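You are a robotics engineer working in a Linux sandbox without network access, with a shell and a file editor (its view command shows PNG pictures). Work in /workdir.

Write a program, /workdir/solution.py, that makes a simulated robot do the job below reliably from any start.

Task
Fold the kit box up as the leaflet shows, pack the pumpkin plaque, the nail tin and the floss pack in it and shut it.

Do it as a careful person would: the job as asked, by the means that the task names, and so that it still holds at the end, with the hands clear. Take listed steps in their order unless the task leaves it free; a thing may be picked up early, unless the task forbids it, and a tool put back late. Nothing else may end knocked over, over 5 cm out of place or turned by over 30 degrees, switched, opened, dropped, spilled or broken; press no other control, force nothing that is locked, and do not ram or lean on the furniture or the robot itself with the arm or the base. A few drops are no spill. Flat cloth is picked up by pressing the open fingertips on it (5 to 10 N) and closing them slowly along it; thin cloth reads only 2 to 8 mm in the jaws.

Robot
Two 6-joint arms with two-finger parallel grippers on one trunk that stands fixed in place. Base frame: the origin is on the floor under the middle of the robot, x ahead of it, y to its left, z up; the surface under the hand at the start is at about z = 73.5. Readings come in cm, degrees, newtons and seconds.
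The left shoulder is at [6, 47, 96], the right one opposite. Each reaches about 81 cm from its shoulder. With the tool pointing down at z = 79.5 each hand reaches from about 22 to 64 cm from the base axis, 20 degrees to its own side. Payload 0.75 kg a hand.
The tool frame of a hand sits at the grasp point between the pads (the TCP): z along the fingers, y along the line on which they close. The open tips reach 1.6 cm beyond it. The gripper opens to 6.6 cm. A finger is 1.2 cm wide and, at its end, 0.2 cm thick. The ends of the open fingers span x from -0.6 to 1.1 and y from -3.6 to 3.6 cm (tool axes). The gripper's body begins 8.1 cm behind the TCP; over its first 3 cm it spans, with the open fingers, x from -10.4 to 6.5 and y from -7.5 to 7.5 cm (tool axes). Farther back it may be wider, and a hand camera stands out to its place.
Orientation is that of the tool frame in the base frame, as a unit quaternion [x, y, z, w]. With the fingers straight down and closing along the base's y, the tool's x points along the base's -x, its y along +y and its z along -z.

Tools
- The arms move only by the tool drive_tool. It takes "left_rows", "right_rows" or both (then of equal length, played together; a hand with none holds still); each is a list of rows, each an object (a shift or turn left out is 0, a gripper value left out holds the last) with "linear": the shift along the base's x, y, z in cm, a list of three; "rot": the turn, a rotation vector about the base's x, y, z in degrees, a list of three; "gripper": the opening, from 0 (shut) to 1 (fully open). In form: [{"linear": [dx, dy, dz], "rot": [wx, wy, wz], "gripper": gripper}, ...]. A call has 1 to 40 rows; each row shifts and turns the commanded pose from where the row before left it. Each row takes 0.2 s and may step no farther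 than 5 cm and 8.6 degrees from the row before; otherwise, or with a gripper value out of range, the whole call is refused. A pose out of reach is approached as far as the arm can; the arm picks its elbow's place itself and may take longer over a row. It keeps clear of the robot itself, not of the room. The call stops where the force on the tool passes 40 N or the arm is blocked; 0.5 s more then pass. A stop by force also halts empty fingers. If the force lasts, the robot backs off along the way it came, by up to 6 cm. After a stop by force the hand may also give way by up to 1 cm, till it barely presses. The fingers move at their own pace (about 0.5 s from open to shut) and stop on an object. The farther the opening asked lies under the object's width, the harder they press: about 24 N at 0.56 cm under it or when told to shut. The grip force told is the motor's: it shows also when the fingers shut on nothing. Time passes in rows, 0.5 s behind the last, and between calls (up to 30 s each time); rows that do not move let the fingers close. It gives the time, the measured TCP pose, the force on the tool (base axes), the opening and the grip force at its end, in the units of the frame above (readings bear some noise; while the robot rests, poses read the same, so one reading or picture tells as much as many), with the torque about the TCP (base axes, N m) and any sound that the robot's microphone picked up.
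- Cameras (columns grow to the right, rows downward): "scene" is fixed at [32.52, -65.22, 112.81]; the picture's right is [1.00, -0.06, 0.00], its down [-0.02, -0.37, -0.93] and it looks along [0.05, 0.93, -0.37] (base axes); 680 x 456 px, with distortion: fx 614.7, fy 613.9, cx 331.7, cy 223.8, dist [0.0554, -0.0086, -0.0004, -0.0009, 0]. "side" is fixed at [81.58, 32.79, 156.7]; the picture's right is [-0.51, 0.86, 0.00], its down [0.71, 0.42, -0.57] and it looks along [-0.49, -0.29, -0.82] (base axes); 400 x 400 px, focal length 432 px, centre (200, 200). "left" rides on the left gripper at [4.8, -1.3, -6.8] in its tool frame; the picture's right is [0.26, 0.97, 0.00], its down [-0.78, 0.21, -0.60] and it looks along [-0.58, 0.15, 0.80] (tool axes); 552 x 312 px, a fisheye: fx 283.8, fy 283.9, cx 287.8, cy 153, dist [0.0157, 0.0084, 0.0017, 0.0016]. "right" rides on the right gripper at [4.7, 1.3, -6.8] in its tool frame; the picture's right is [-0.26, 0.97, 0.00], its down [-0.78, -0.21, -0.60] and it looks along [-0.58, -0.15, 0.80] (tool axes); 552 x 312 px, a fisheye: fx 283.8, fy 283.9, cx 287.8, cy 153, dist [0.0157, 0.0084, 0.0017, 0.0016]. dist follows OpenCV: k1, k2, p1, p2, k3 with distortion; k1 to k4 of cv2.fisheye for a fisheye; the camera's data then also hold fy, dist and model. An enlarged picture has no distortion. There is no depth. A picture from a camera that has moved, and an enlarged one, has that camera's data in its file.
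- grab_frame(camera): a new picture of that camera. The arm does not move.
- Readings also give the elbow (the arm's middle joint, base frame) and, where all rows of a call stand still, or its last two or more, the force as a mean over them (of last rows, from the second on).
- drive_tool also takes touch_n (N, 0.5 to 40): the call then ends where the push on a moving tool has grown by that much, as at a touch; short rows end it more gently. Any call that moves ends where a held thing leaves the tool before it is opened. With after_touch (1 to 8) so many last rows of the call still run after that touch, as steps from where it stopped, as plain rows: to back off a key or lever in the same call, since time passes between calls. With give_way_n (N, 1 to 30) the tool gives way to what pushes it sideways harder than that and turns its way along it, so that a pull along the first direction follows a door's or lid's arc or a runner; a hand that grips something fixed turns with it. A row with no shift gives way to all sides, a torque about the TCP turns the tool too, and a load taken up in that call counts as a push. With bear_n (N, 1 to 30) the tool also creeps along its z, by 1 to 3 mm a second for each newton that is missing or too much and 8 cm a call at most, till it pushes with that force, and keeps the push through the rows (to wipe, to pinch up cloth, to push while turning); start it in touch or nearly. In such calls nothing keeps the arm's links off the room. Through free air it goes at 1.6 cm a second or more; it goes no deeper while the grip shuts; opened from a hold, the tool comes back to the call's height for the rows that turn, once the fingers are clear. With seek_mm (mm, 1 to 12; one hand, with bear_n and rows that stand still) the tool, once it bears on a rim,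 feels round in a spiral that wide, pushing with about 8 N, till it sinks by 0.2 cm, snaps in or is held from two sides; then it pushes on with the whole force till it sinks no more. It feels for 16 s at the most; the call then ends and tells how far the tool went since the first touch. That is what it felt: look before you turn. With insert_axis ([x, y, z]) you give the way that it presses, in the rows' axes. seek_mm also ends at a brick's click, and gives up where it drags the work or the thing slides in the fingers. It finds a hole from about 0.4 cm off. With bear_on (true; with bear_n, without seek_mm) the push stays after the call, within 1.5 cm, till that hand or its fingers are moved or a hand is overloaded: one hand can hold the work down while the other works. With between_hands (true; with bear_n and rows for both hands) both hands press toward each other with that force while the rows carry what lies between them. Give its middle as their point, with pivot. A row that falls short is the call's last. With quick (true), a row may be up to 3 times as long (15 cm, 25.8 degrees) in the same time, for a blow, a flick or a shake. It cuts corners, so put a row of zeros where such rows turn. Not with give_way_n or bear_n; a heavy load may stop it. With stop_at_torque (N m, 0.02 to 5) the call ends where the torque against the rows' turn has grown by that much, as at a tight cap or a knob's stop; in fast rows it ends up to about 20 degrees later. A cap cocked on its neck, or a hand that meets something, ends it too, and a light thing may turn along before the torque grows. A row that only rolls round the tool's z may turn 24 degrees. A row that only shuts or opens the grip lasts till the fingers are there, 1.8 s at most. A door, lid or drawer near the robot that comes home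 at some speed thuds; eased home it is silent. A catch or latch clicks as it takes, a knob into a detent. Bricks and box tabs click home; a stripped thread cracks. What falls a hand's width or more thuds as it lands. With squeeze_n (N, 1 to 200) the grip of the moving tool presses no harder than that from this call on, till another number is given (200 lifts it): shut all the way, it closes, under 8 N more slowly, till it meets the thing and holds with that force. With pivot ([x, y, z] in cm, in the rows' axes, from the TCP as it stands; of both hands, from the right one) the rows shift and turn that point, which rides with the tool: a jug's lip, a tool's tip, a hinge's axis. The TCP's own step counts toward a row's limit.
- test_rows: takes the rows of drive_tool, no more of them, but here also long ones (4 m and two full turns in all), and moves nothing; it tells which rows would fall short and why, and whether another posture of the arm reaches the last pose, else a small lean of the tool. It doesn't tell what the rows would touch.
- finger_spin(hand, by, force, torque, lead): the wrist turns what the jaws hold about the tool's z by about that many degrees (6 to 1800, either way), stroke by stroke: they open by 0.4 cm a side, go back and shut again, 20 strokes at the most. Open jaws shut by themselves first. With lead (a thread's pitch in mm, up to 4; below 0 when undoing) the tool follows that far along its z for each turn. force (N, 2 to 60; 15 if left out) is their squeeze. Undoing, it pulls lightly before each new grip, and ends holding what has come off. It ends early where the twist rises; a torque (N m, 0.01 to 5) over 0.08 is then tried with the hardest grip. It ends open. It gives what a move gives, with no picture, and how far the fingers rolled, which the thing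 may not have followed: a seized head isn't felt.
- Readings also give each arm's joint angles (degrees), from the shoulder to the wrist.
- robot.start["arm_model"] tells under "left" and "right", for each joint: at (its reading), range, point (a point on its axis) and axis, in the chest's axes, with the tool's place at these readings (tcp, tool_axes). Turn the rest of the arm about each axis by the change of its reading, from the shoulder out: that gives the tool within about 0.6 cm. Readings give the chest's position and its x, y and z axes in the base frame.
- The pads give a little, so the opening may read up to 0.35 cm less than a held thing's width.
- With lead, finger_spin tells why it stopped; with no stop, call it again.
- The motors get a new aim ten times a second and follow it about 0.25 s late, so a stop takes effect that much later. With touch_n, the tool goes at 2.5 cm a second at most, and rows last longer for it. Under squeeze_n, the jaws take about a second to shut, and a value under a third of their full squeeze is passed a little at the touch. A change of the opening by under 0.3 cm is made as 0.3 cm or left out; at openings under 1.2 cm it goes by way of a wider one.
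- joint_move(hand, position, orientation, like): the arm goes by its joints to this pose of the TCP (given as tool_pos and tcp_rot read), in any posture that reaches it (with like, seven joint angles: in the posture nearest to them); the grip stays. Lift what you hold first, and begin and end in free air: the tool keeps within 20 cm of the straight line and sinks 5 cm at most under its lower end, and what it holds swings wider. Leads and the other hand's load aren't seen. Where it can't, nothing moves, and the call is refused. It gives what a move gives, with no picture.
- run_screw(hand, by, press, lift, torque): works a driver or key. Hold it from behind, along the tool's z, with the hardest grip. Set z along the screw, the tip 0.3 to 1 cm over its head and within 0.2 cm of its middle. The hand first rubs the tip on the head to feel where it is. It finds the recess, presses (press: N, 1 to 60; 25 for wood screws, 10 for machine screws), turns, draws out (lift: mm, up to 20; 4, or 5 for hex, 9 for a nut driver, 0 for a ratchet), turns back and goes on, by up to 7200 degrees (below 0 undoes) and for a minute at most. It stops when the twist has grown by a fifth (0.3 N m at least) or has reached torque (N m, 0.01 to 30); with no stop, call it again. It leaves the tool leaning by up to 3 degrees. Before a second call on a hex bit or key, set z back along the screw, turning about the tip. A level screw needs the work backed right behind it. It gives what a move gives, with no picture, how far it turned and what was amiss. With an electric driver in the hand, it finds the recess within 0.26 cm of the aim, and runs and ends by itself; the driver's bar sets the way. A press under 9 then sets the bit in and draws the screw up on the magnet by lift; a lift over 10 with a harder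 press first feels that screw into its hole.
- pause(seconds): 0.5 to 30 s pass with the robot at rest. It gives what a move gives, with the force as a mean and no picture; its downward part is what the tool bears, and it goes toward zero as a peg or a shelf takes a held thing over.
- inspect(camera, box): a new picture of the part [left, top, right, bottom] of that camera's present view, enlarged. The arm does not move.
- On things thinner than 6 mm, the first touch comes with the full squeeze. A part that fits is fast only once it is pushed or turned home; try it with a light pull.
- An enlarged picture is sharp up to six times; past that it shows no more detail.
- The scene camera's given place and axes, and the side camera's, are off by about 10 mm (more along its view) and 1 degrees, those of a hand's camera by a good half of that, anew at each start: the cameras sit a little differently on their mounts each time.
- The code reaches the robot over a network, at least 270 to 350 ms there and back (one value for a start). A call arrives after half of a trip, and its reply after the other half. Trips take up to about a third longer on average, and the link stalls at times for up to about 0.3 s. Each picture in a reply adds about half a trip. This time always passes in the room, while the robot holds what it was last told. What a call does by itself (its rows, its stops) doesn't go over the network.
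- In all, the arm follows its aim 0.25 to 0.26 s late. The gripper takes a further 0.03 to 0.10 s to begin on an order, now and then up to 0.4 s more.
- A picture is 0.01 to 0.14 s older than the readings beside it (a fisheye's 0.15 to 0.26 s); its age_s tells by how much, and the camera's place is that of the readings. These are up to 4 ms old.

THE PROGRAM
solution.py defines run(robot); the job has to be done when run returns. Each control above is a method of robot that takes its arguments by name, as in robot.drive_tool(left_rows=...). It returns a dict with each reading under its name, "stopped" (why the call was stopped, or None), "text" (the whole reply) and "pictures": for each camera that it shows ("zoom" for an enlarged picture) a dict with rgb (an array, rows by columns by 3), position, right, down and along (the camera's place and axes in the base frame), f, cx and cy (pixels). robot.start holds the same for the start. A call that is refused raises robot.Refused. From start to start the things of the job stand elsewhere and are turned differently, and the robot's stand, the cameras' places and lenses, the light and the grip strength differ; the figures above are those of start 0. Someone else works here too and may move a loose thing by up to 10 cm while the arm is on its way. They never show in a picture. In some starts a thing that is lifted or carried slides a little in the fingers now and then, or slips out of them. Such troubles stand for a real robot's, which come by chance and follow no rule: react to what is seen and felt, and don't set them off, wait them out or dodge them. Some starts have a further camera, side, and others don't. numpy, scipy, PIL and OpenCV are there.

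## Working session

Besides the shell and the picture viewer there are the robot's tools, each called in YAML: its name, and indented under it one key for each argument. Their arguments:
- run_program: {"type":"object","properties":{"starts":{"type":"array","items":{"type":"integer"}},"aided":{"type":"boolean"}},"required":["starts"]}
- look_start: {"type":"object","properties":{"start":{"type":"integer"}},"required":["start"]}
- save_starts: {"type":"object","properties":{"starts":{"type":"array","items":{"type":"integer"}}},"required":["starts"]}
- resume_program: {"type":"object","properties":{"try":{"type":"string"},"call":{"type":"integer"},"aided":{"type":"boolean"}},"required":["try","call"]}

Start 0 reads:
time: 0.0
left_tool_pos: [31.81, 15.42, 104.4]
left_tcp_rot: [0.002, 1.0, 0.007, -0.005]
left_ft_force: [0.3, 0.4, 0.1]
left_ft_torque: [0.01, 0.03, 0.01]
left_grip_width: 6.59
left_grip_force: 0.1
left_joint angles: [50.8, 10.1, 0.0, 80.1, 0.0, 90.9, 50.5]
left_elbow: [13.1, 38.42, 124.5]
right_tool_pos: [37.52, -18.2, 100.45]
right_tcp_rot: [-0.002, 1.0, -0.006, -0.005]
right_ft_force: [0.3, -0.2, 0.4]
right_ft_torque: [0.01, 0.02, 0.02]
right_grip_width: 6.59
right_grip_force: 0.1
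right_joint angles: [42.5, 14.4, 0.0, 81.7, -0.1, 84.9, 42.2]
right_elbow: [15.7, -38.1, 123.6]
chest position: [-0.0, 0.01, 96.01]
chest axes: [[1.0, -0.0002, 0.0], [0.0002, 1.0, 0.0], [0.0, 0.0, 1.0]]
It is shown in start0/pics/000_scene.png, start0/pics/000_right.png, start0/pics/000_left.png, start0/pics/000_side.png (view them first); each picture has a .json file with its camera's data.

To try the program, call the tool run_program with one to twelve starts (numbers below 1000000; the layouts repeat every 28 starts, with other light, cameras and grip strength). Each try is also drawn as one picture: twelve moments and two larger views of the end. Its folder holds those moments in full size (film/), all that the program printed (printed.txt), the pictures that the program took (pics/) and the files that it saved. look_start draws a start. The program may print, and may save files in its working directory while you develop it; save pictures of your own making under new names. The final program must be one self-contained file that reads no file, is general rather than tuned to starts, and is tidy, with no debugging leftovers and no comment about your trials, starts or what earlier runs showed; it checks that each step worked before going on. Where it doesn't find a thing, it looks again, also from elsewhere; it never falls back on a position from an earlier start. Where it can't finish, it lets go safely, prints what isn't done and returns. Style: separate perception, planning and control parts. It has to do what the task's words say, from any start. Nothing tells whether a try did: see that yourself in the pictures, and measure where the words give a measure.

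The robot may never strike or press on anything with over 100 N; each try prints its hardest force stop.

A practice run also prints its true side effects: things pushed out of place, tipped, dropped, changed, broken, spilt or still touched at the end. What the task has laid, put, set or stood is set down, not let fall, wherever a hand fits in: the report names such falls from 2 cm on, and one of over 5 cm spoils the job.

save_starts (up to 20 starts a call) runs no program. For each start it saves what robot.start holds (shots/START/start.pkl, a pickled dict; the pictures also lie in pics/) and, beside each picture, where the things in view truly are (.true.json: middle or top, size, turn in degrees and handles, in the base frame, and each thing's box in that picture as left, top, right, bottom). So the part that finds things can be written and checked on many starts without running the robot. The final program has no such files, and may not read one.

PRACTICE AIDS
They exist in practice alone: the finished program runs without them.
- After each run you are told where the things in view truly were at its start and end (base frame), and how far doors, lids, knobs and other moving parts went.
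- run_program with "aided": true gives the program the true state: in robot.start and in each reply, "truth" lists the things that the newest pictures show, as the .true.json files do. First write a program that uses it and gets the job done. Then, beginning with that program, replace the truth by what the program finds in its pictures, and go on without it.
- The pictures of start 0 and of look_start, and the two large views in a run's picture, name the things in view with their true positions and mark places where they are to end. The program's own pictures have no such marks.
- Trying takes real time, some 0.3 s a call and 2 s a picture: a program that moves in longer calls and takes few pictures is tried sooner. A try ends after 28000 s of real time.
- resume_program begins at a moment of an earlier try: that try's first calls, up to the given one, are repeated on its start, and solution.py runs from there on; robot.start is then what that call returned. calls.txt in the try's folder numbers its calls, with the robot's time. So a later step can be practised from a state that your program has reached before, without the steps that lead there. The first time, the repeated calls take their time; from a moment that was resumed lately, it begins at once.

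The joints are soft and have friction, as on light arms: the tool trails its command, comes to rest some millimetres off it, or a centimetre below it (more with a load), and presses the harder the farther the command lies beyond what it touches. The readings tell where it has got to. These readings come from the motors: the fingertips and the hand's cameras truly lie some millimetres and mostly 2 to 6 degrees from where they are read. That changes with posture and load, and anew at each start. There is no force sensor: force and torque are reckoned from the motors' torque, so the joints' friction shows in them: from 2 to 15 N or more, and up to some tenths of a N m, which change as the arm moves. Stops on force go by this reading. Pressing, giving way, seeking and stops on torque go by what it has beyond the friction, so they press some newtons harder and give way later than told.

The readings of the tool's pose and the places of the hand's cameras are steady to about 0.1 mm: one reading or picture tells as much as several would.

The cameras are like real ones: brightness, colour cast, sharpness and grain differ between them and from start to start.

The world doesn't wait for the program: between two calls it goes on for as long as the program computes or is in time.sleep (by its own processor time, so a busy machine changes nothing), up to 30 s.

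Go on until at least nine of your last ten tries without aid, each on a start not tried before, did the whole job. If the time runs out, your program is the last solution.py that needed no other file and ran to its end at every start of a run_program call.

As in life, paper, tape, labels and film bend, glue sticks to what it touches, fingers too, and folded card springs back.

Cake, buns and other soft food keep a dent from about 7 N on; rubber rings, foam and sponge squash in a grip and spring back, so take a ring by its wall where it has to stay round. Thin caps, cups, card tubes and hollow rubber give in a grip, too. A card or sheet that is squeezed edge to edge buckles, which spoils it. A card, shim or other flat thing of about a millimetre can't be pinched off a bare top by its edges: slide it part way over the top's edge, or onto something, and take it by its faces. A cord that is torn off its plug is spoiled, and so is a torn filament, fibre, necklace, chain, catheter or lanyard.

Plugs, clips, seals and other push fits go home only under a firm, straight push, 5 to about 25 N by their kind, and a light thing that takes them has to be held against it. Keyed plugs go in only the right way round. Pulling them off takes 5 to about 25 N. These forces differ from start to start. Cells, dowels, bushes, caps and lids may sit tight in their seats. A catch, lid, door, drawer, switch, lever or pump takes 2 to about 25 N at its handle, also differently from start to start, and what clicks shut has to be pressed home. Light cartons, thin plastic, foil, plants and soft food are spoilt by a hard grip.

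```bash
cd /workdir; ls -laR . | head -50; for f in start0/pics/*.json; do echo $f; cat $f; echo; done; nproc; free -g; python3 -c "import cv2, scipy, numpy; print(cv2.__version__, scipy.__version__, numpy.__version__)"; pip list 2>/dev/null
```

```text
.:
total 16
drwxr-xr-x  4 agent agent 4096 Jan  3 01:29 .
drwxr-xr-x 22 root  root  4096 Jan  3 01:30 ..
drwxr-xr-x  2 agent agent 4096 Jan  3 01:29 pics
drwxr-xr-x  3 agent agent 4096 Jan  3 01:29 start0

./pics:
total 8
drwxr-xr-x 2 agent agent 4096 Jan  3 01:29 .
drwxr-xr-x 4 agent agent 4096 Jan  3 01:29 ..

./start0:
total 12
drwxr-xr-x 3 agent agent 4096 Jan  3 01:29 .
drwxr-xr-x 4 agent agent 4096 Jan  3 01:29 ..
drwxr-xr-x 2 agent agent 4096 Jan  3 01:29 pics

./start0/pics:
total 1228
drwxr-xr-x 2 agent agent   4096 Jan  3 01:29 .
drwxr-xr-x 3 agent agent   4096 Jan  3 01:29 ..
-rw-r--r-- 1 agent agent    268 Jan  1  1970 000_left.json
-rw-r--r-- 1 agent agent 262624 Jan  1  1970 000_left.png
-rw-r--r-- 1 agent agent    274 Jan  1  1970 000_right.json
-rw-r--r-- 1 agent agent 237239 Jan  1  1970 000_right.png
-rw-r--r-- 1 agent agent    275 Jan  1  1970 000_scene.json
-rw-r--r-- 1 agent agent 426847 Jan  1  1970 000_scene.png
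-rw-r--r-- 1 agent agent    194 Jan  1  1970 000_side.json
-rw-r--r-- 1 agent agent 295702 Jan  1  1970 000_side.png
start0/pics/000_left.json
{"position": [27.08, 14.03, 111.32], "right": [-0.2522, 0.9675, 0.016], "down": [0.7825, 0.1941, 0.5917], "along": [0.5694, 0.1617, -0.806], "f": 283.8, "cx": 287.8, "cy": 153.0, "fy": 283.9, "dist": [0.0157, 0.0084, 0.0017, 0.0016], "model": "fisheye", "age_s": 0.22}
start0/pics/000_right.json
{"position": [33.02, -16.85, 107.16], "right": [0.2526, 0.9674, -0.0146], "down": [0.7828, -0.1955, 0.5907], "along": [0.5686, -0.1607, -0.8068], "f": 283.8, "cx": 287.8, "cy": 153.0, "fy": 283.9, "dist": [0.0157, 0.0084, 0.0017, 0.0016], "model": "fisheye", "age_s": 0.166}
start0/pics/000_scene.json
{"position": [32.52, -65.22, 112.81], "right": [0.9984, -0.0572, 0.0], "down": [-0.0214, -0.374, -0.9272], "along": [0.053, 0.9257, -0.3746], "f": 614.7, "cx": 331.7, "cy": 223.8, "fy": 613.9, "dist": [0.0554, -0.0086, -0.0004, -0.0009, 0], "model": "radial", "age_s": 0.059}
start0/pics/000_side.json
{"position": [81.58, 32.79, 156.7], "right": [-0.5099, 0.8602, 0.0], "down": [0.7061, 0.4185, -0.5712], "along": [-0.4914, -0.2912, -0.8208], "f": 431.9, "cx": 200.0, "cy": 200.0, "age_s": 0.08}
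2
               total        used        free      shared  buff/cache   available
Mem:               3           0           3           0           0           3
Swap:              0           0           0
4.12.0 1.16.1 2.3.5
```

View /workdir/start0/pics/000_scene.png

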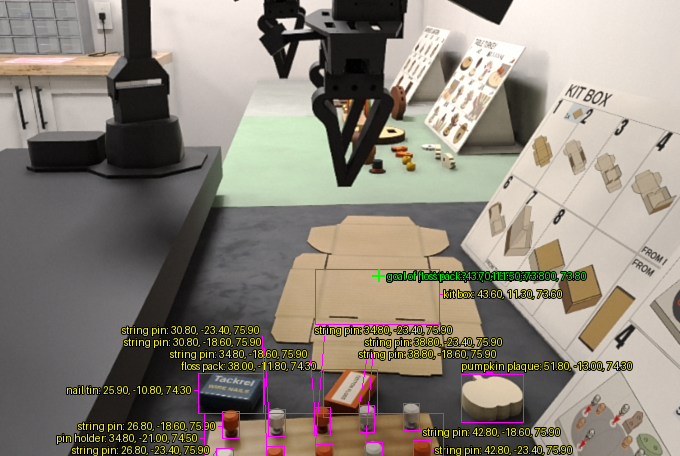

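View /workdir/start0/pics/000_right.png

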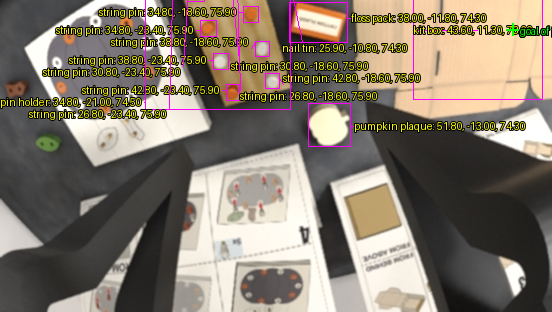

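View /workdir/start0/pics/000_left.png

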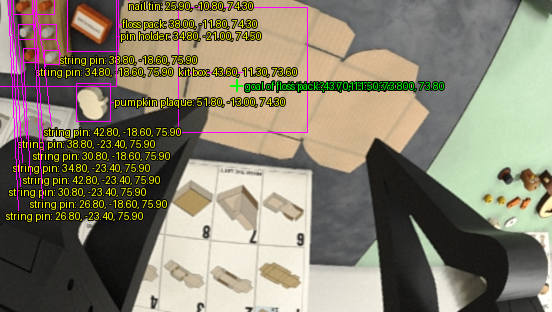

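View /workdir/start0/pics/000_side.png

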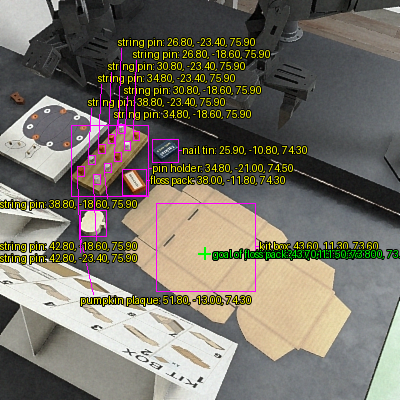

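save_starts:
  starts: [0,1,2,3,4,5,6,7,8,9,10,11,12,13,14,15,16,17,18,19]

```text
shots/0: start.pkl, pics/000_scene.true.json, pics/000_right.true.json, pics/000_left.true.json, pics/000_side.true.json
shots/1: start.pkl, pics/000_scene.true.json, pics/000_right.true.json, pics/000_left.true.json, pics/000_side.true.json
shots/2: start.pkl, pics/000_scene.true.json, pics/000_right.true.json, pics/000_left.true.json, pics/000_side.true.json
shots/3: start.pkl, pics/000_scene.true.json, pics/000_right.true.json, pics/000_left.true.json, pics/000_side.true.json
shots/4: start.pkl, pics/000_scene.true.json, pics/000_right.true.json, pics/000_left.true.json, pics/000_side.true.json
shots/5: start.pkl, pics/000_scene.true.json, pics/000_right.true.json, pics/000_left.true.json, pics/000_side.true.json
shots/6: start.pkl, pics/000_scene.true.json, pics/000_right.true.json, pics/000_left.true.json, pics/000_side.true.json
shots/7: start.pkl, pics/000_scene.true.json, pics/000_right.true.json, pics/000_left.true.json, pics/000_side.true.json
shots/8: start.pkl, pics/000_scene.true.json, pics/000_right.true.json, pics/000_left.true.json, pics/000_side.true.json
shots/9: start.pkl, pics/000_scene.true.json, pics/000_right.true.json, pics/000_left.true.json, pics/000_side.true.json
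shots/10: start.pkl, pics/000_scene.true.json, pics/000_right.true.json, pics/000_left.true.json, pics/000_side.true.json
shots/11: start.pkl, pics/000_scene.true.json, pics/000_right.true.json, pics/000_left.true.json, pics/000_side.true.json
shots/12: start.pkl, pics/000_scene.true.json, pics/000_right.true.json, pics/000_left.true.json, pics/000_side.true.json
shots/13: start.pkl, pics/000_scene.true.json, pics/000_right.true.json, pics/000_left.true.json, pics/000_side.true.json
shots/14: start.pkl, pics/000_scene.true.json, pics/000_right.true.json, pics/000_left.true.json, pics/000_side.true.json
shots/15: start.pkl, pics/000_scene.true.json, pics/000_right.true.json, pics/000_left.true.json, pics/000_side.true.json
shots/16: start.pkl, pics/000_scene.true.json, pics/000_right.true.json, pics/000_left.true.json, pics/000_side.true.json
shots/17: start.pkl, pics/000_scene.true.json, pics/000_right.true.json, pics/000_left.true.json, pics/000_side.true.json
shots/18: start.pkl, pics/000_scene.true.json, pics/000_right.true.json, pics/000_left.true.json, pics/000_side.true.json
shots/19: start.pkl, pics/000_scene.true.json, pics/000_right.true.json, pics/000_left.true.json, pics/000_side.true.json
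```

save_starts:
  starts: [20,21,22,23,24,25,26,27]

```text
shots/20: start.pkl, pics/000_scene.true.json, pics/000_right.true.json, pics/000_left.true.json, pics/000_side.true.json
shots/21: start.pkl, pics/000_scene.true.json, pics/000_right.true.json, pics/000_left.true.json, pics/000_side.true.json
shots/22: start.pkl, pics/000_scene.true.json, pics/000_right.true.json, pics/000_left.true.json, pics/000_side.true.json
shots/23: start.pkl, pics/000_scene.true.json, pics/000_right.true.json, pics/000_left.true.json, pics/000_side.true.json
shots/24: start.pkl, pics/000_scene.true.json, pics/000_right.true.json, pics/000_left.true.json, pics/000_side.true.json
shots/25: start.pkl, pics/000_scene.true.json, pics/000_right.true.json, pics/000_left.true.json, pics/000_side.true.json
shots/26: start.pkl, pics/000_scene.true.json, pics/000_right.true.json, pics/000_left.true.json, pics/000_side.true.json
shots/27: start.pkl, pics/000_scene.true.json, pics/000_right.true.json, pics/000_left.true.json, pics/000_side.true.json
```

```bash
cd /workdir; ls -R shots/0; cat shots/0/pics/000_scene.true.json; python3 -c "
import pickle, numpy as np
d=pickle.load(open('shots/0/start.pkl','rb'))
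for k,v in d.items():
    if k=='pictures':
        for c,p in v.items():
            print(c,{kk:(vv.shape if hasattr(vv,'shape') else vv) for kk,vv in p.items()})
    else: print(k,':',v)
"
```

```text
shots/0:
pics
start.pkl

shots/0/pics:
000_left.json
000_left.png
000_left.true.json
000_right.json
000_right.png
000_right.true.json
000_scene.json
000_scene.png
000_scene.true.json
000_side.json
000_side.png
000_side.true.json
{"time_s": 0.0, "things": [{"name": "kit box", "centre": [43.6, 11.3, 73.6], "size": [15.3, 15.3, 0.3], "yaw": -8.0, "tilt": 0, "foot_top_z": [73.5, 73.8], "box": [315, 269, 439, 324]}, {"name": "pumpkin plaque", "centre": [51.8, -13.0, 74.3], "size": [5.7, 5.3, 1.6], "yaw": 15.0, "tilt": 0, "foot_top_z": [73.5, 75.1], "box": [461, 374, 523, 422]}, {"name": "kit box inside", "top": [43.7, 11.5, 73.8], "size": [12.6, 11.6], "yaw": -8.0}, {"name": "nail tin", "centre": [25.9, -10.8, 74.3], "size": [5.6, 3.8, 1.6], "yaw": -17.0, "tilt": 0, "foot_top_z": [73.5, 75.1], "box": [198, 373, 263, 413]}, {"name": "floss pack", "centre": [38.0, -11.8, 74.3], "size": [5.8, 3.4, 1.6], "yaw": -117.0, "tilt": 0, "foot_top_z": [73.5, 75.1], "box": [323, 369, 377, 417]}, {"name": "string pin", "centre": [38.8, -18.6, 75.9], "size": [1.4, 1.4, 3.3], "yaw": -90.0, "tilt": 0, "foot_top_z": [74.3, 77.6], "box": [359, 405, 374, 432]}, {"name": "string pin", "centre": [34.8, -18.6, 75.9], "size": [1.4, 1.4, 3.3], "yaw": -90.0, "tilt": 0, "foot_top_z": [74.3, 77.6], "box": [314, 407, 330, 435]}, {"name": "string pin", "centre": [42.8, -18.6, 75.9], "size": [1.4, 1.4, 3.3], "yaw": -90.0, "tilt": 0, "foot_top_z": [74.3, 77.6], "box": [403, 403, 419, 430]}, {"name": "string pin", "centre": [38.8, -23.4, 75.9], "size": [1.4, 1.4, 3.3], "yaw": -90.0, "tilt": 0, "foot_top_z":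 [74.3, 77.6], "box": [365, 442, 382, 458]}, {"name": "string pin", "centre": [30.8, -18.6, 75.9], "size": [1.4, 1.4, 3.3], "yaw": -90.0, "tilt": 0, "foot_top_z": [74.3, 77.6], "box": [268, 409, 285, 436]}, {"name": "string pin", "centre": [34.8, -23.4, 75.9], "size": [1.4, 1.4, 3.3], "yaw": -90.0, "tilt": 0, "foot_top_z": [74.3, 77.6], "box": [315, 444, 333, 458]}, {"name": "string pin", "centre": [42.8, -23.4, 75.9], "size": [1.4, 1.4, 3.3], "yaw": -90.0, "tilt": 0, "foot_top_z": [74.3, 77.6], "box": [413, 440, 431, 458]}, {"name": "string pin", "centre": [30.8, -23.4, 75.9], "size": [1.4, 1.4, 3.3], "yaw": -90.0, "tilt": 0, "foot_top_z": [74.3, 77.6], "box": [266, 446, 284, 458]}, {"name": "string pin", "centre": [26.8, -18.6, 75.9], "size": [1.4, 1.4, 3.3], "yaw": -90.0, "tilt": 0, "foot_top_z": [74.3, 77.6], "box": [222, 411, 239, 438]}, {"name": "pin holder", "centre": [34.8, -21.0, 74.5], "size": [8.4, 20.0, 2.0], "yaw": -90.0, "tilt": 0, "foot_top_z": [73.5, 75.5], "box": [204, 413, 443, 458]}, {"name": "string pin", "centre": [26.8, -23.4, 75.9], "size": [1.4, 1.4, 3.3], "yaw": -90.0, "tilt": 0, "foot_top_z": [74.3, 77.6], "box": [216, 448, 233, 458]}]}stopped : None
text : time: 0.0
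left_tool_pos: [31.81, 15.42, 104.4]
left_tcp_rot: [0.002, 1.0, 0.007, -0.005]
left_ft_force: [0.3, 0.4, 0.1]
left_ft_torque: [0.01, 0.03, 0.01]
left_grip_width: 6.59
left_grip_force: 0.1
left_joint angles: [50.8, 10.1, 0.0, 80.1, 0.0, 90.9, 50.5]
left_elbow: [13.1, 38.42, 124.5]
right_tool_pos: [37.52, -18.2, 100.45]
right_tcp_rot: [-0.002, 1.0, -0.006, -0.005]
right_ft_force: [0.3, -0.2, 0.4]
right_ft_torque: [0.01, 0.02, 0.02]
right_grip_width: 6.59
right_grip_force: 0.1
right_joint angles: [42.5, 14.4, 0.0, 81.7, -0.1, 84.9, 42.2]
right_elbow: [15.7, -38.1, 123.6]
chest position: [-0.0, 0.01, 96.01]
chest axes: [[1.0, -0.0002, 0.0], [0.0002, 1.0, 0.0], [0.0, 0.0, 1.0]]
time : 0.0
left_tool_pos : [31.81, 15.42, 104.4]
left_tcp_rot : [0.002, 1.0, 0.007, -0.005]
left_ft_force : [0.3, 0.4, 0.1]
left_ft_torque : [0.01, 0.03, 0.01]
left_grip_width : 6.59
left_grip_force : 0.1
left_joint angles : [50.8, 10.1, 0.0, 80.1, 0.0, 90.9, 50.5]
left_elbow : [13.1, 38.42, 124.5]
right_tool_pos : [37.52, -18.2, 100.45]
right_tcp_rot : [-0.002, 1.0, -0.006, -0.005]
right_ft_force : [0.3, -0.2, 0.4]
right_ft_torque : [0.01, 0.02, 0.02]
right_grip_width : 6.59
right_grip_force : 0.1
right_joint angles : [42.5, 14.4, 0.0, 81.7, -0.1, 84.9, 42.2]
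right_elbow : [15.7, -38.1, 123.6]
chest position : [-0.0, 0.01, 96.01]
chest axes : [[1.0, -0.0002, 0.0], [0.0002, 1.0, 0.0], [0.0, 0.0, 1.0]]
scene {'position': (3,), 'right': (3,), 'down': (3,), 'along': (3,), 'f': 614.7, 'cx': 331.7, 'cy': 223.8, 'fy': 613.9, 'dist': (5,), 'model': 'radial', 'age_s': 0.059, 'rgb': (456, 680, 3)}
right {'position': (3,), 'right': (3,), 'down': (3,), 'along': (3,), 'f': 283.8, 'cx': 287.8, 'cy': 153.0, 'fy': 283.9, 'dist': (4,), 'model': 'fisheye', 'age_s': 0.166, 'rgb': (312, 552, 3)}
left {'position': (3,), 'right': (3,), 'down': (3,), 'along': (3,), 'f': 283.8, 'cx': 287.8, 'cy': 153.0, 'fy': 283.9, 'dist': (4,), 'model': 'fisheye', 'age_s': 0.22, 'rgb': (312, 552, 3)}
side {'position': (3,), 'right': (3,), 'down': (3,), 'along': (3,), 'f': 431.9, 'cx': 200.0, 'cy': 200.0, 'age_s': 0.08, 'rgb': (400, 400, 3)}
arm_model : {'left': {'at': [50.76, 10.13, 0.0, 80.05, -0.02, 90.86, 50.51], 'range': [[-175.0, 175.0], [-104.0, 70.0], [0.0, 0.0], [2.0, 178.0], [-175.0, 175.0], [-105.0, 126.0], [-175.0, 175.0]], 'point': [[6.0, 47.0, -4.81], [6.0, 47.0, 0.0], [6.0, 47.0, 0.0], [13.04, 38.37, 28.49], [25.7, 22.89, 28.42], [32.02, 15.14, 28.39], [31.91, 15.29, 17.92]], 'axis': [[0.0, 0.0, -1.0], [0.7745, 0.6326, 0.0], [0.0, 0.0, 0.0], [0.7745, 0.6326, 0.0], [-0.6326, 0.7745, 0.0031], [0.7745, 0.6326, 0.0003], [0.0112, -0.0142, 0.9998]], 'slides': [False, False, False, False, False, False, False], 'tcp': [31.81, 15.42, 8.42], 'tool_axes': [[-0.9999, 0.0035, 0.0105], [0.0036, 0.9999, 0.0142], [-0.0104, 0.0142, -0.9998]]}, 'right': {'at': [42.46, 14.36, 0.0, 81.72, -0.06, 84.9, 42.22], 'range': [[-175.0, 175.0], [-104.0, 70.0], [0.0, 0.0], [2.0, 178.0], [-175.0, 175.0], [-105.0, 126.0], [-175.0, 175.0]], 'point': [[6.0, -47.0, -4.8], [6.0, -47.0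, 0.0], [6.0, -47.0, 0.0], [15.74, -38.08, 27.59], [30.42, -24.66, 25.47], [37.75, -17.94, 24.41], [37.63, -18.07, 13.94]], 'axis': [[0.0, 0.0, 1.0], [-0.6751, 0.7377, 0.0], [0.0, 0.0, 0.0], [-0.6751, 0.7377, 0.0], [0.7336, 0.6713, -0.1058], [-0.6752, 0.7376, -0.0011], [-0.0118, -0.0122, -0.9999]], 'slides': [False, False, False, False, False, False, False], 'tcp': [37.52, -18.19, 4.44], 'tool_axes': [[-0.9999, -0.0035, 0.0111], [-0.0036, 0.9999, -0.0122], [-0.011, -0.0122, -0.9999]]}}
```

```bash
cd /workdir; python3 -c "
import json,glob,os,pickle
for s in range(28):
    T={}
    for f in glob.glob(f'shots/{s}/pics/*.true.json'):
        for t in json.load(open(f))['things']:
            T[t['name']]=t
    d=pickle.load(open(f'shots/{s}/start.pkl','rb'))
    print(s, list(d['pictures']), d['left_tool_pos'], d['right_tool_pos'], d['pictures']['scene']['position'])
    for n,t in T.items():
        if n=='string pin': continue
        print('    ',n,t.get('centre',t.get('top')),t['size'],t['yaw'])
"
python3 -c "
import pickle, numpy as np, cv2
for cam,sc in (('scene',0.7),('left',0.85),('right',0.85)):
  for part in range(2):
    ims=[]
    for s in range(part*14,part*14+14):
        d=pickle.load(open(f'shots/{s}/start.pkl','rb'))
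        im=cv2.resize(d['pictures'][cam]['rgb'][...,::-1],(476,320) if cam=='scene' else (470,266))
        cv2.putText(im,str(s),(5,20),0,0.7,(0,0,255),2)
        ims.append(im)
    while len(ims)%4: ims.append(ims[0]*0)
    cv2.imwrite(f'pics/m_{cam}{part}.png',np.vstack([np.hstack(ims[i:i+4]) for i in range(0,len(ims),4)]))
"
```

```text
0 ['scene', 'right', 'left', 'side'] [31.81, 15.42, 104.4] [37.52, -18.2, 100.45] [ 32.52 -65.22 112.81]
     kit box [43.6, 11.3, 73.6] [15.3, 15.3, 0.3] -8.0
     pumpkin plaque [51.8, -13.0, 74.3] [5.7, 5.3, 1.6] 15.0
     kit box inside [43.7, 11.5, 73.8] [12.6, 11.6] -8.0
     nail tin [25.9, -10.8, 74.3] [5.6, 3.8, 1.6] -17.0
     floss pack [38.0, -11.8, 74.3] [5.8, 3.4, 1.6] -117.0
     pin holder [34.8, -21.0, 74.5] [8.4, 20.0, 2.0] -90.0
1 ['scene', 'right', 'left', 'side'] [48.36, 33.96, 96.57] [28.08, -6.22, 94.02] [ 58.33  92.7  116.82]
     kit box [30.7, 17.7, 73.6] [15.3, 15.3, 0.3] 11.0
     pumpkin plaque [50.3, 3.4, 74.3] [5.7, 5.3, 1.6] -3.0
     kit box inside [30.7, 17.9, 73.8] [12.6, 11.6] 11.0
     nail tin [23.9, -12.2, 74.3] [5.6, 3.8, 1.6] -166.0
     floss pack [35.8, -10.9, 74.3] [5.8, 3.4, 1.6] 28.0Traceback (most recent call last):
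  File "<string>", line 12, in <module>
    print('    ',n,t.get('centre',t.get('top')),t['size'],t['yaw'])
                                                ~^^^^^^^^
KeyError: 'size'
```

View /workdir/pics/m_scene0.png

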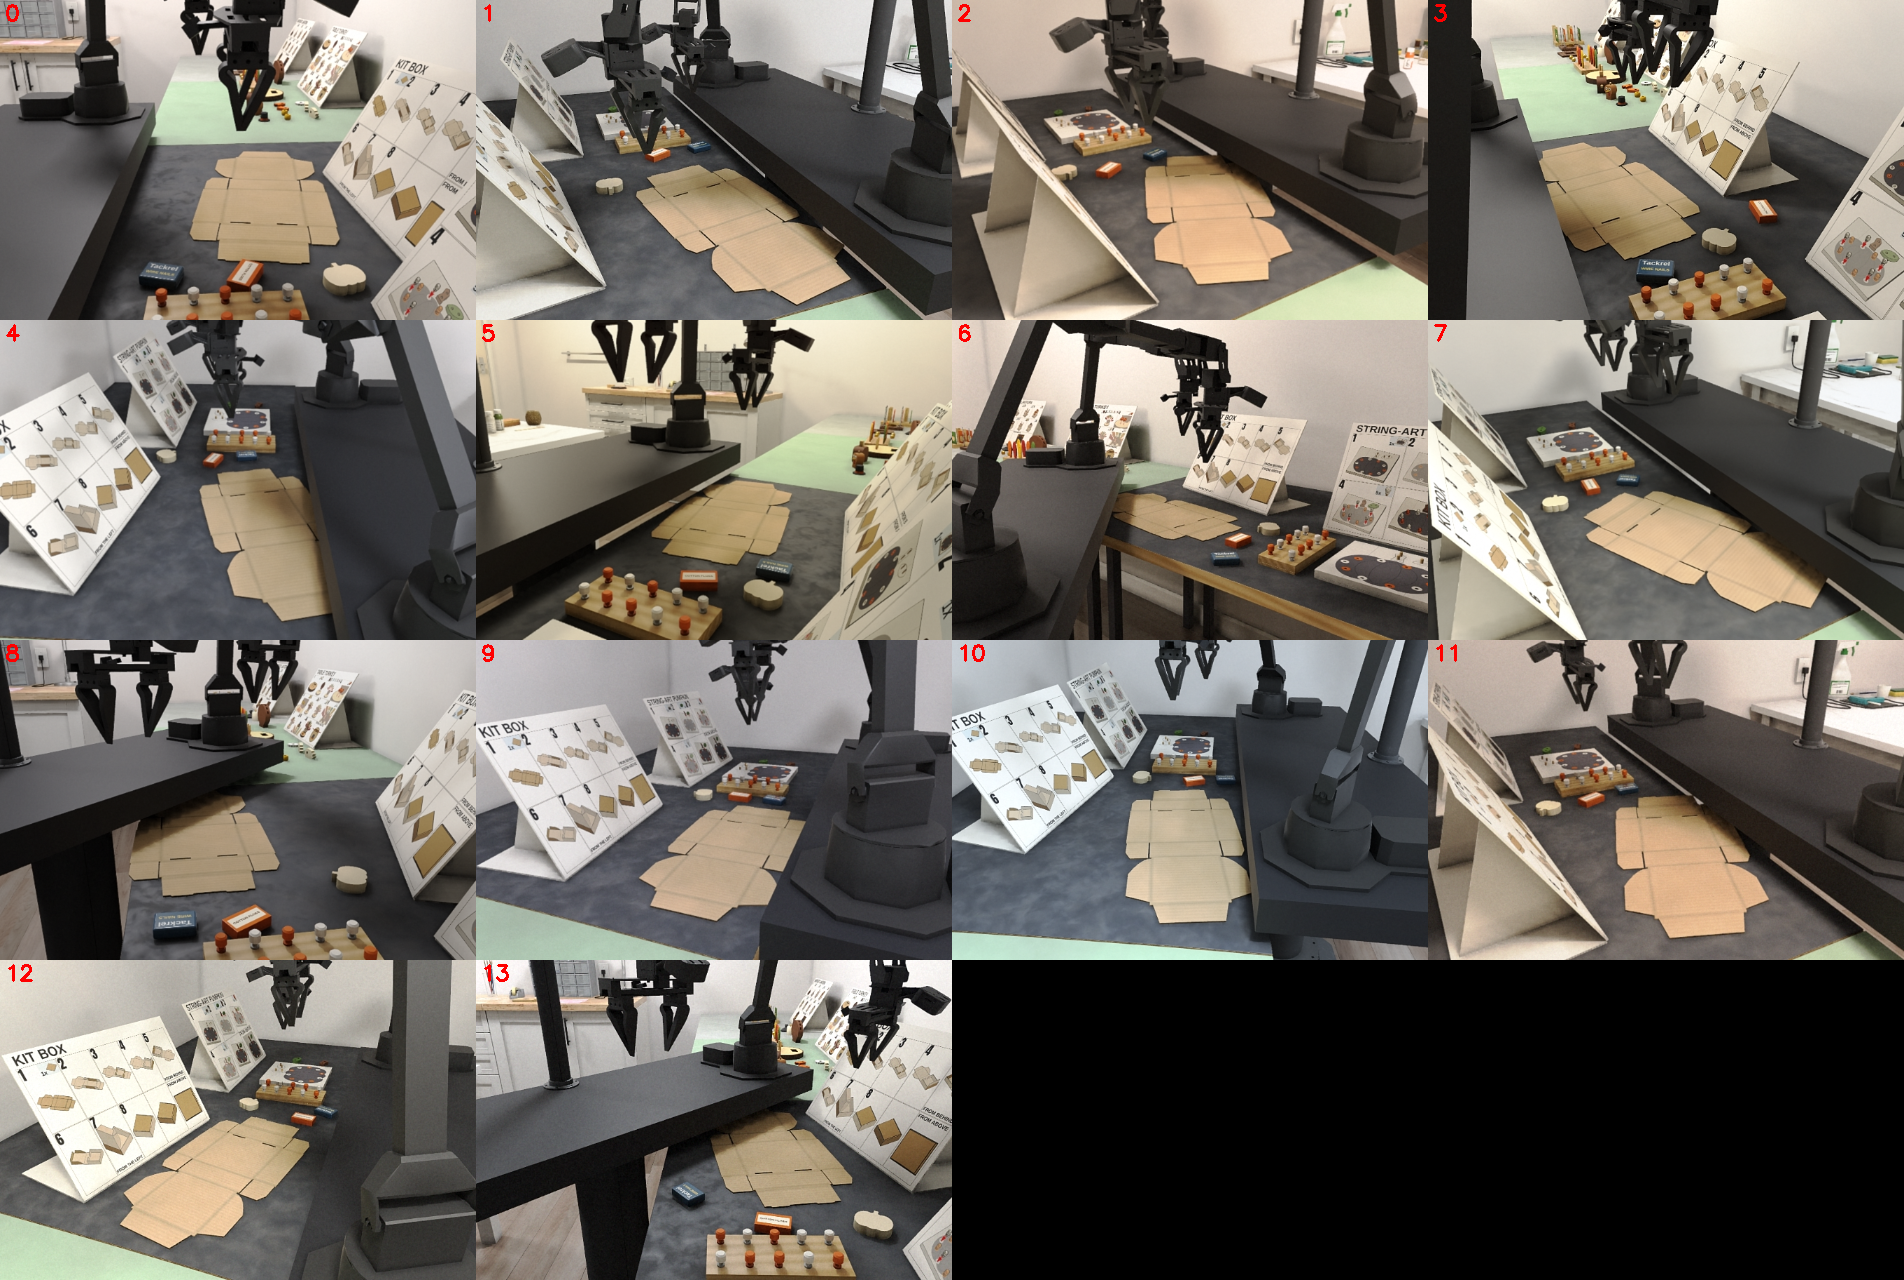

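```bash
cd /workdir; python3 -c "
import json,glob,os,pickle
names=set()
for s in range(28):
    T={}
    for f in glob.glob(f'shots/{s}/pics/*.true.json'):
        for t in json.load(open(f))['things']:
            T[t['name']]=t; names.add(t['name'])
    d=pickle.load(open(f'shots/{s}/start.pkl','rb'))
    o=''
    for n in ['kit box','pumpkin plaque','nail tin','floss pack','pin holder']:
        if n in T: t=T[n]; o+=f\" | {n[:5]} {t['centre'][0]},{t['centre'][1]} {t['yaw']:.0f}\"
    print(s, 'side' in d['pictures'], T['kit box']['size'],T['kit box']['foot_top_z'],o)
print(names)
for n,t in T.items(): print(t)
"

```

```text
0 True [15.3, 15.3, 0.3] [73.5, 73.8]  | kit b 43.6,11.3 -8 | pumpk 51.8,-13.0 15 | nail  25.9,-10.8 -17 | floss 38.0,-11.8 -117 | pin h 34.8,-21.0 -90
1 True [15.3, 15.3, 0.3] [73.5, 73.8]  | kit b 30.7,17.7 11 | pumpk 50.3,3.4 -3 | nail  23.9,-12.2 -166 | floss 35.8,-10.9 28 | pin h 34.8,-21.0 -90
2 True [15.3, 15.3, 0.3] [73.5, 73.8]  | kit b 27.4,20.8 -24 | pumpk 52.1,-2.0 14 | nail  28.7,-1.3 21 | floss 42.6,1.7 -144
3 True [15.3, 15.3, 0.3] [73.5, 73.8]  | kit b 31.3,12.6 9 | pumpk 43.8,-8.7 -58 | nail  30.7,-12.1 -27 | floss 55.9,-3.7 -104
4 True [15.3, 15.3, 0.3] [73.5, 73.8]  | kit b 28.3,3.7 16 | pumpk 55.2,-21.3 132 | nail  33.0,-22.8 9 | floss 42.0,-19.2 -109 | pin h 34.8,-31.0 -90
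5 True [15.3, 15.3, 0.3] [73.5, 73.8]  | kit b 30.7,20.7 9 | pumpk 48.0,-3.7 -13 | nail  47.2,3.8 -174 | floss 37.7,-5.2 27
6 True [15.3, 15.3, 0.3] [73.5, 73.8]  | kit b 34.5,17.0 38 | pumpk 57.9,3.8 91 | nail  43.9,-14.5 2 | floss 48.7,-4.0 42
7 True [15.3, 15.3, 0.3] [73.5, 73.8]  | kit b 31.6,16.3 26 | pumpk 50.2,-5.7 164 | nail  30.3,-8.4 -36 | floss 40.2,-9.8 86 | pin h 34.8,-21.0 -90
8 True [15.3, 15.3, 0.3] [73.5, 73.8]  | kit b 29.2,9.3 44 | pumpk 58.3,11.1 109 | nail  44.2,-13.7 -138 | floss 51.7,-7.8 74
9 True [15.3, 15.3, 0.3] [73.5, 73.8]  | kit b 32.7,17.2 0 | pumpk 51.6,-5.5 -79 | nail  31.3,-7.8 -10 | floss 41.0,-7.3 -4 | pin h 39.8,-16.0 -90
10 True [15.3, 15.3, 0.3] [73.5, 73.8]  | kit b 32.1,24.4 9 | pumpk 46.7,-0.9 80 | nail  21.8,-2.1 7 | floss 31.1,-0.2 -157 | pin h 34.8,-11.0 -90
11 True [15.3, 15.3, 0.3] [73.5, 73.8]  | kit b 26.6,12.5 -19 | pumpk 49.6,-9.9 -47 | nail  28.3,-13.3 -1 | floss 38.7,-10.6 24 | pin h 34.8,-21.0 -90
12 True [15.3, 15.3, 0.3] [73.5, 73.8]  | kit b 38.3,6.6 -11 | pumpk 44.6,-20.3 149 | nail  22.8,-22.2 -21 | floss 27.7,-15.5 -7 | pin h 34.8,-31.0 -90
13 True [15.3, 15.3, 0.3] [73.5, 73.8]  | kit b 32.6,22.6 54 | pumpk 59.3,14.0 17 | nail  31.5,-1.8 175 | floss 48.1,2.2 32
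14 True [15.3, 15.3, 0.3] [73.5, 73.8]  | kit b 28.5,9.0 -8 | pumpk 46.6,-11.5 -92 | nail  21.2,-15.1 -31 | floss 37.4,-16.4 -5
15 True [15.3, 15.3, 0.3] [73.5, 73.8]  | kit b 33.2,15.0 72 | pumpk 59.0,6.9 4 | nail  40.1,-11.1 42 | floss 52.3,-4.9 -84
16 True [15.3, 15.3, 0.3] [73.5, 73.8]  | kit b 35.7,11.0 5 | pumpk 47.9,-13.1 -20 | nail  25.0,-16.9 -88 | floss 33.8,-16.2 161
17 True [15.3, 15.3, 0.3] [73.5, 73.8]  | kit b 33.7,17.0 -23 | pumpk 46.5,-11.0 54 | nail  23.3,-8.4 24 | floss 49.6,4.4 -170 | pin h 34.8,-21.0 -90
18 True [15.3, 15.3, 0.3] [73.5, 73.8]  | kit b 39.5,17.7 -3 | pumpk 60.4,-5.0 -115 | nail  23.8,-5.1 -13 | floss 40.2,-11.1 79
19 True [15.3, 15.3, 0.3] [73.5, 73.8]  | kit b 39.7,6.6 36 | pumpk 42.1,-19.5 133 | nail  32.7,-18.6 -26 | floss 57.7,-16.7 20
20 True [15.3, 15.3, 0.3] [73.5, 73.8]  | kit b 27.0,14.1 19 | pumpk 50.3,-4.3 -6 | nail  25.0,-11.6 24 | floss 35.5,-11.0 74
21 True [15.3, 15.3, 0.3] [73.5, 73.8]  | kit b 35.6,8.0 -15 | pumpk 47.5,-21.7 -90 | nail  25.5,-20.1 -145 | floss 46.2,-13.5 152
22 True [15.3, 15.3, 0.3] [73.5, 73.8]  | kit b 29.0,18.1 -24 | pumpk 41.7,-10.9 148 | nail  25.9,-7.3 -38 | floss 49.8,-1.9 126
23 True [15.3, 15.3, 0.3] [73.5, 73.8]  | kit b 33.3,17.1 -16 | pumpk 51.5,-3.5 -2 | nail  24.5,-6.5 -69 | floss 42.6,-4.5 96 | pin h 34.8,-16.0 -90
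24 True [15.3, 15.3, 0.3] [73.5, 73.8]  | kit b 29.8,25.3 -17 | pumpk 49.3,1.9 44 | nail  27.5,-3.2 -4 | floss 38.8,-0.3 10
25 True [15.3, 15.3, 0.3] [73.5, 73.8]  | kit b 31.5,17.2 37 | pumpk 53.1,-8.2 -55 | nail  24.7,-4.1 -6 | floss 38.7,-7.4 163
26 True [15.3, 15.3, 0.3] [73.5, 73.8]  | kit b 35.7,16.8 -7 | pumpk 45.2,-12.2 6 | nail  20.5,-5.3 -18 | floss 34.7,-11.0 12
27 True [15.3, 15.3, 0.3] [73.5, 73.8]  | kit b 37.8,16.0 28 | pumpk 49.9,-6.4 -69 | nail  29.3,-9.7 -35 | floss 38.8,-12.7 163 | pin h 34.8,-21.0 -90
{'pumpkin plaque', 'leaflet', 'kit box front wall', 'kit box right side', 'pin holder', 'kit box lid flap', 'kit box right front ear', 'kit box right back ear', 'kit box', 'nail tin', 'kit box right lid wing', 'string pin', 'kit box left back ear', 'kit box back wall', 'kit box left side', 'kit box lid', 'floss pack', 'kit box inside', 'kit box left front ear', 'kit box wall top', 'kit box inner wall'}
{'name': 'kit box', 'centre': [37.8, 16.0, 73.6], 'size': [15.3, 15.3, 0.3], 'yaw': 28.0, 'tilt': 0, 'foot_top_z': [73.5, 73.8], 'box': [229, -15, 378, 127]}
{'name': 'pumpkin plaque', 'centre': [49.9, -6.4, 74.3], 'size': [5.7, 5.3, 1.6], 'yaw': -69.0, 'tilt': 0, 'foot_top_z': [73.5, 75.1]}
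{'name': 'kit box inside', 'top': [37.7, 16.2, 73.8], 'size': [12.6, 11.6], 'yaw': 28.0}
{'name': 'nail tin', 'centre': [29.3, -9.7, 74.3], 'size': [5.6, 3.8, 1.6], 'yaw': -35.0, 'tilt': 0, 'foot_top_z': [73.5, 75.1], 'box': [91, -61, 149, 4]}
{'name': 'floss pack', 'centre': [38.8, -12.7, 74.3], 'size': [5.8, 3.4, 1.6], 'yaw': 163.0, 'tilt': 0, 'foot_top_z': [73.5, 75.1], 'box': [82, 14, 119, 70]}
{'name': 'string pin', 'centre': [42.8, -23.4, 75.9], 'size': [1.4, 1.4, 3.3], 'yaw': -90.0, 'tilt': 0, 'foot_top_z': [74.3, 77.6], 'box': [29, 66, 45, 80]}
{'name': 'pin holder', 'centre': [34.8, -21.0, 74.5], 'size': [8.4, 20.0, 2.0], 'yaw': -90.0, 'tilt': 0, 'foot_top_z': [73.5, 75.5], 'box': [-12, -91, 123, 100]}
```

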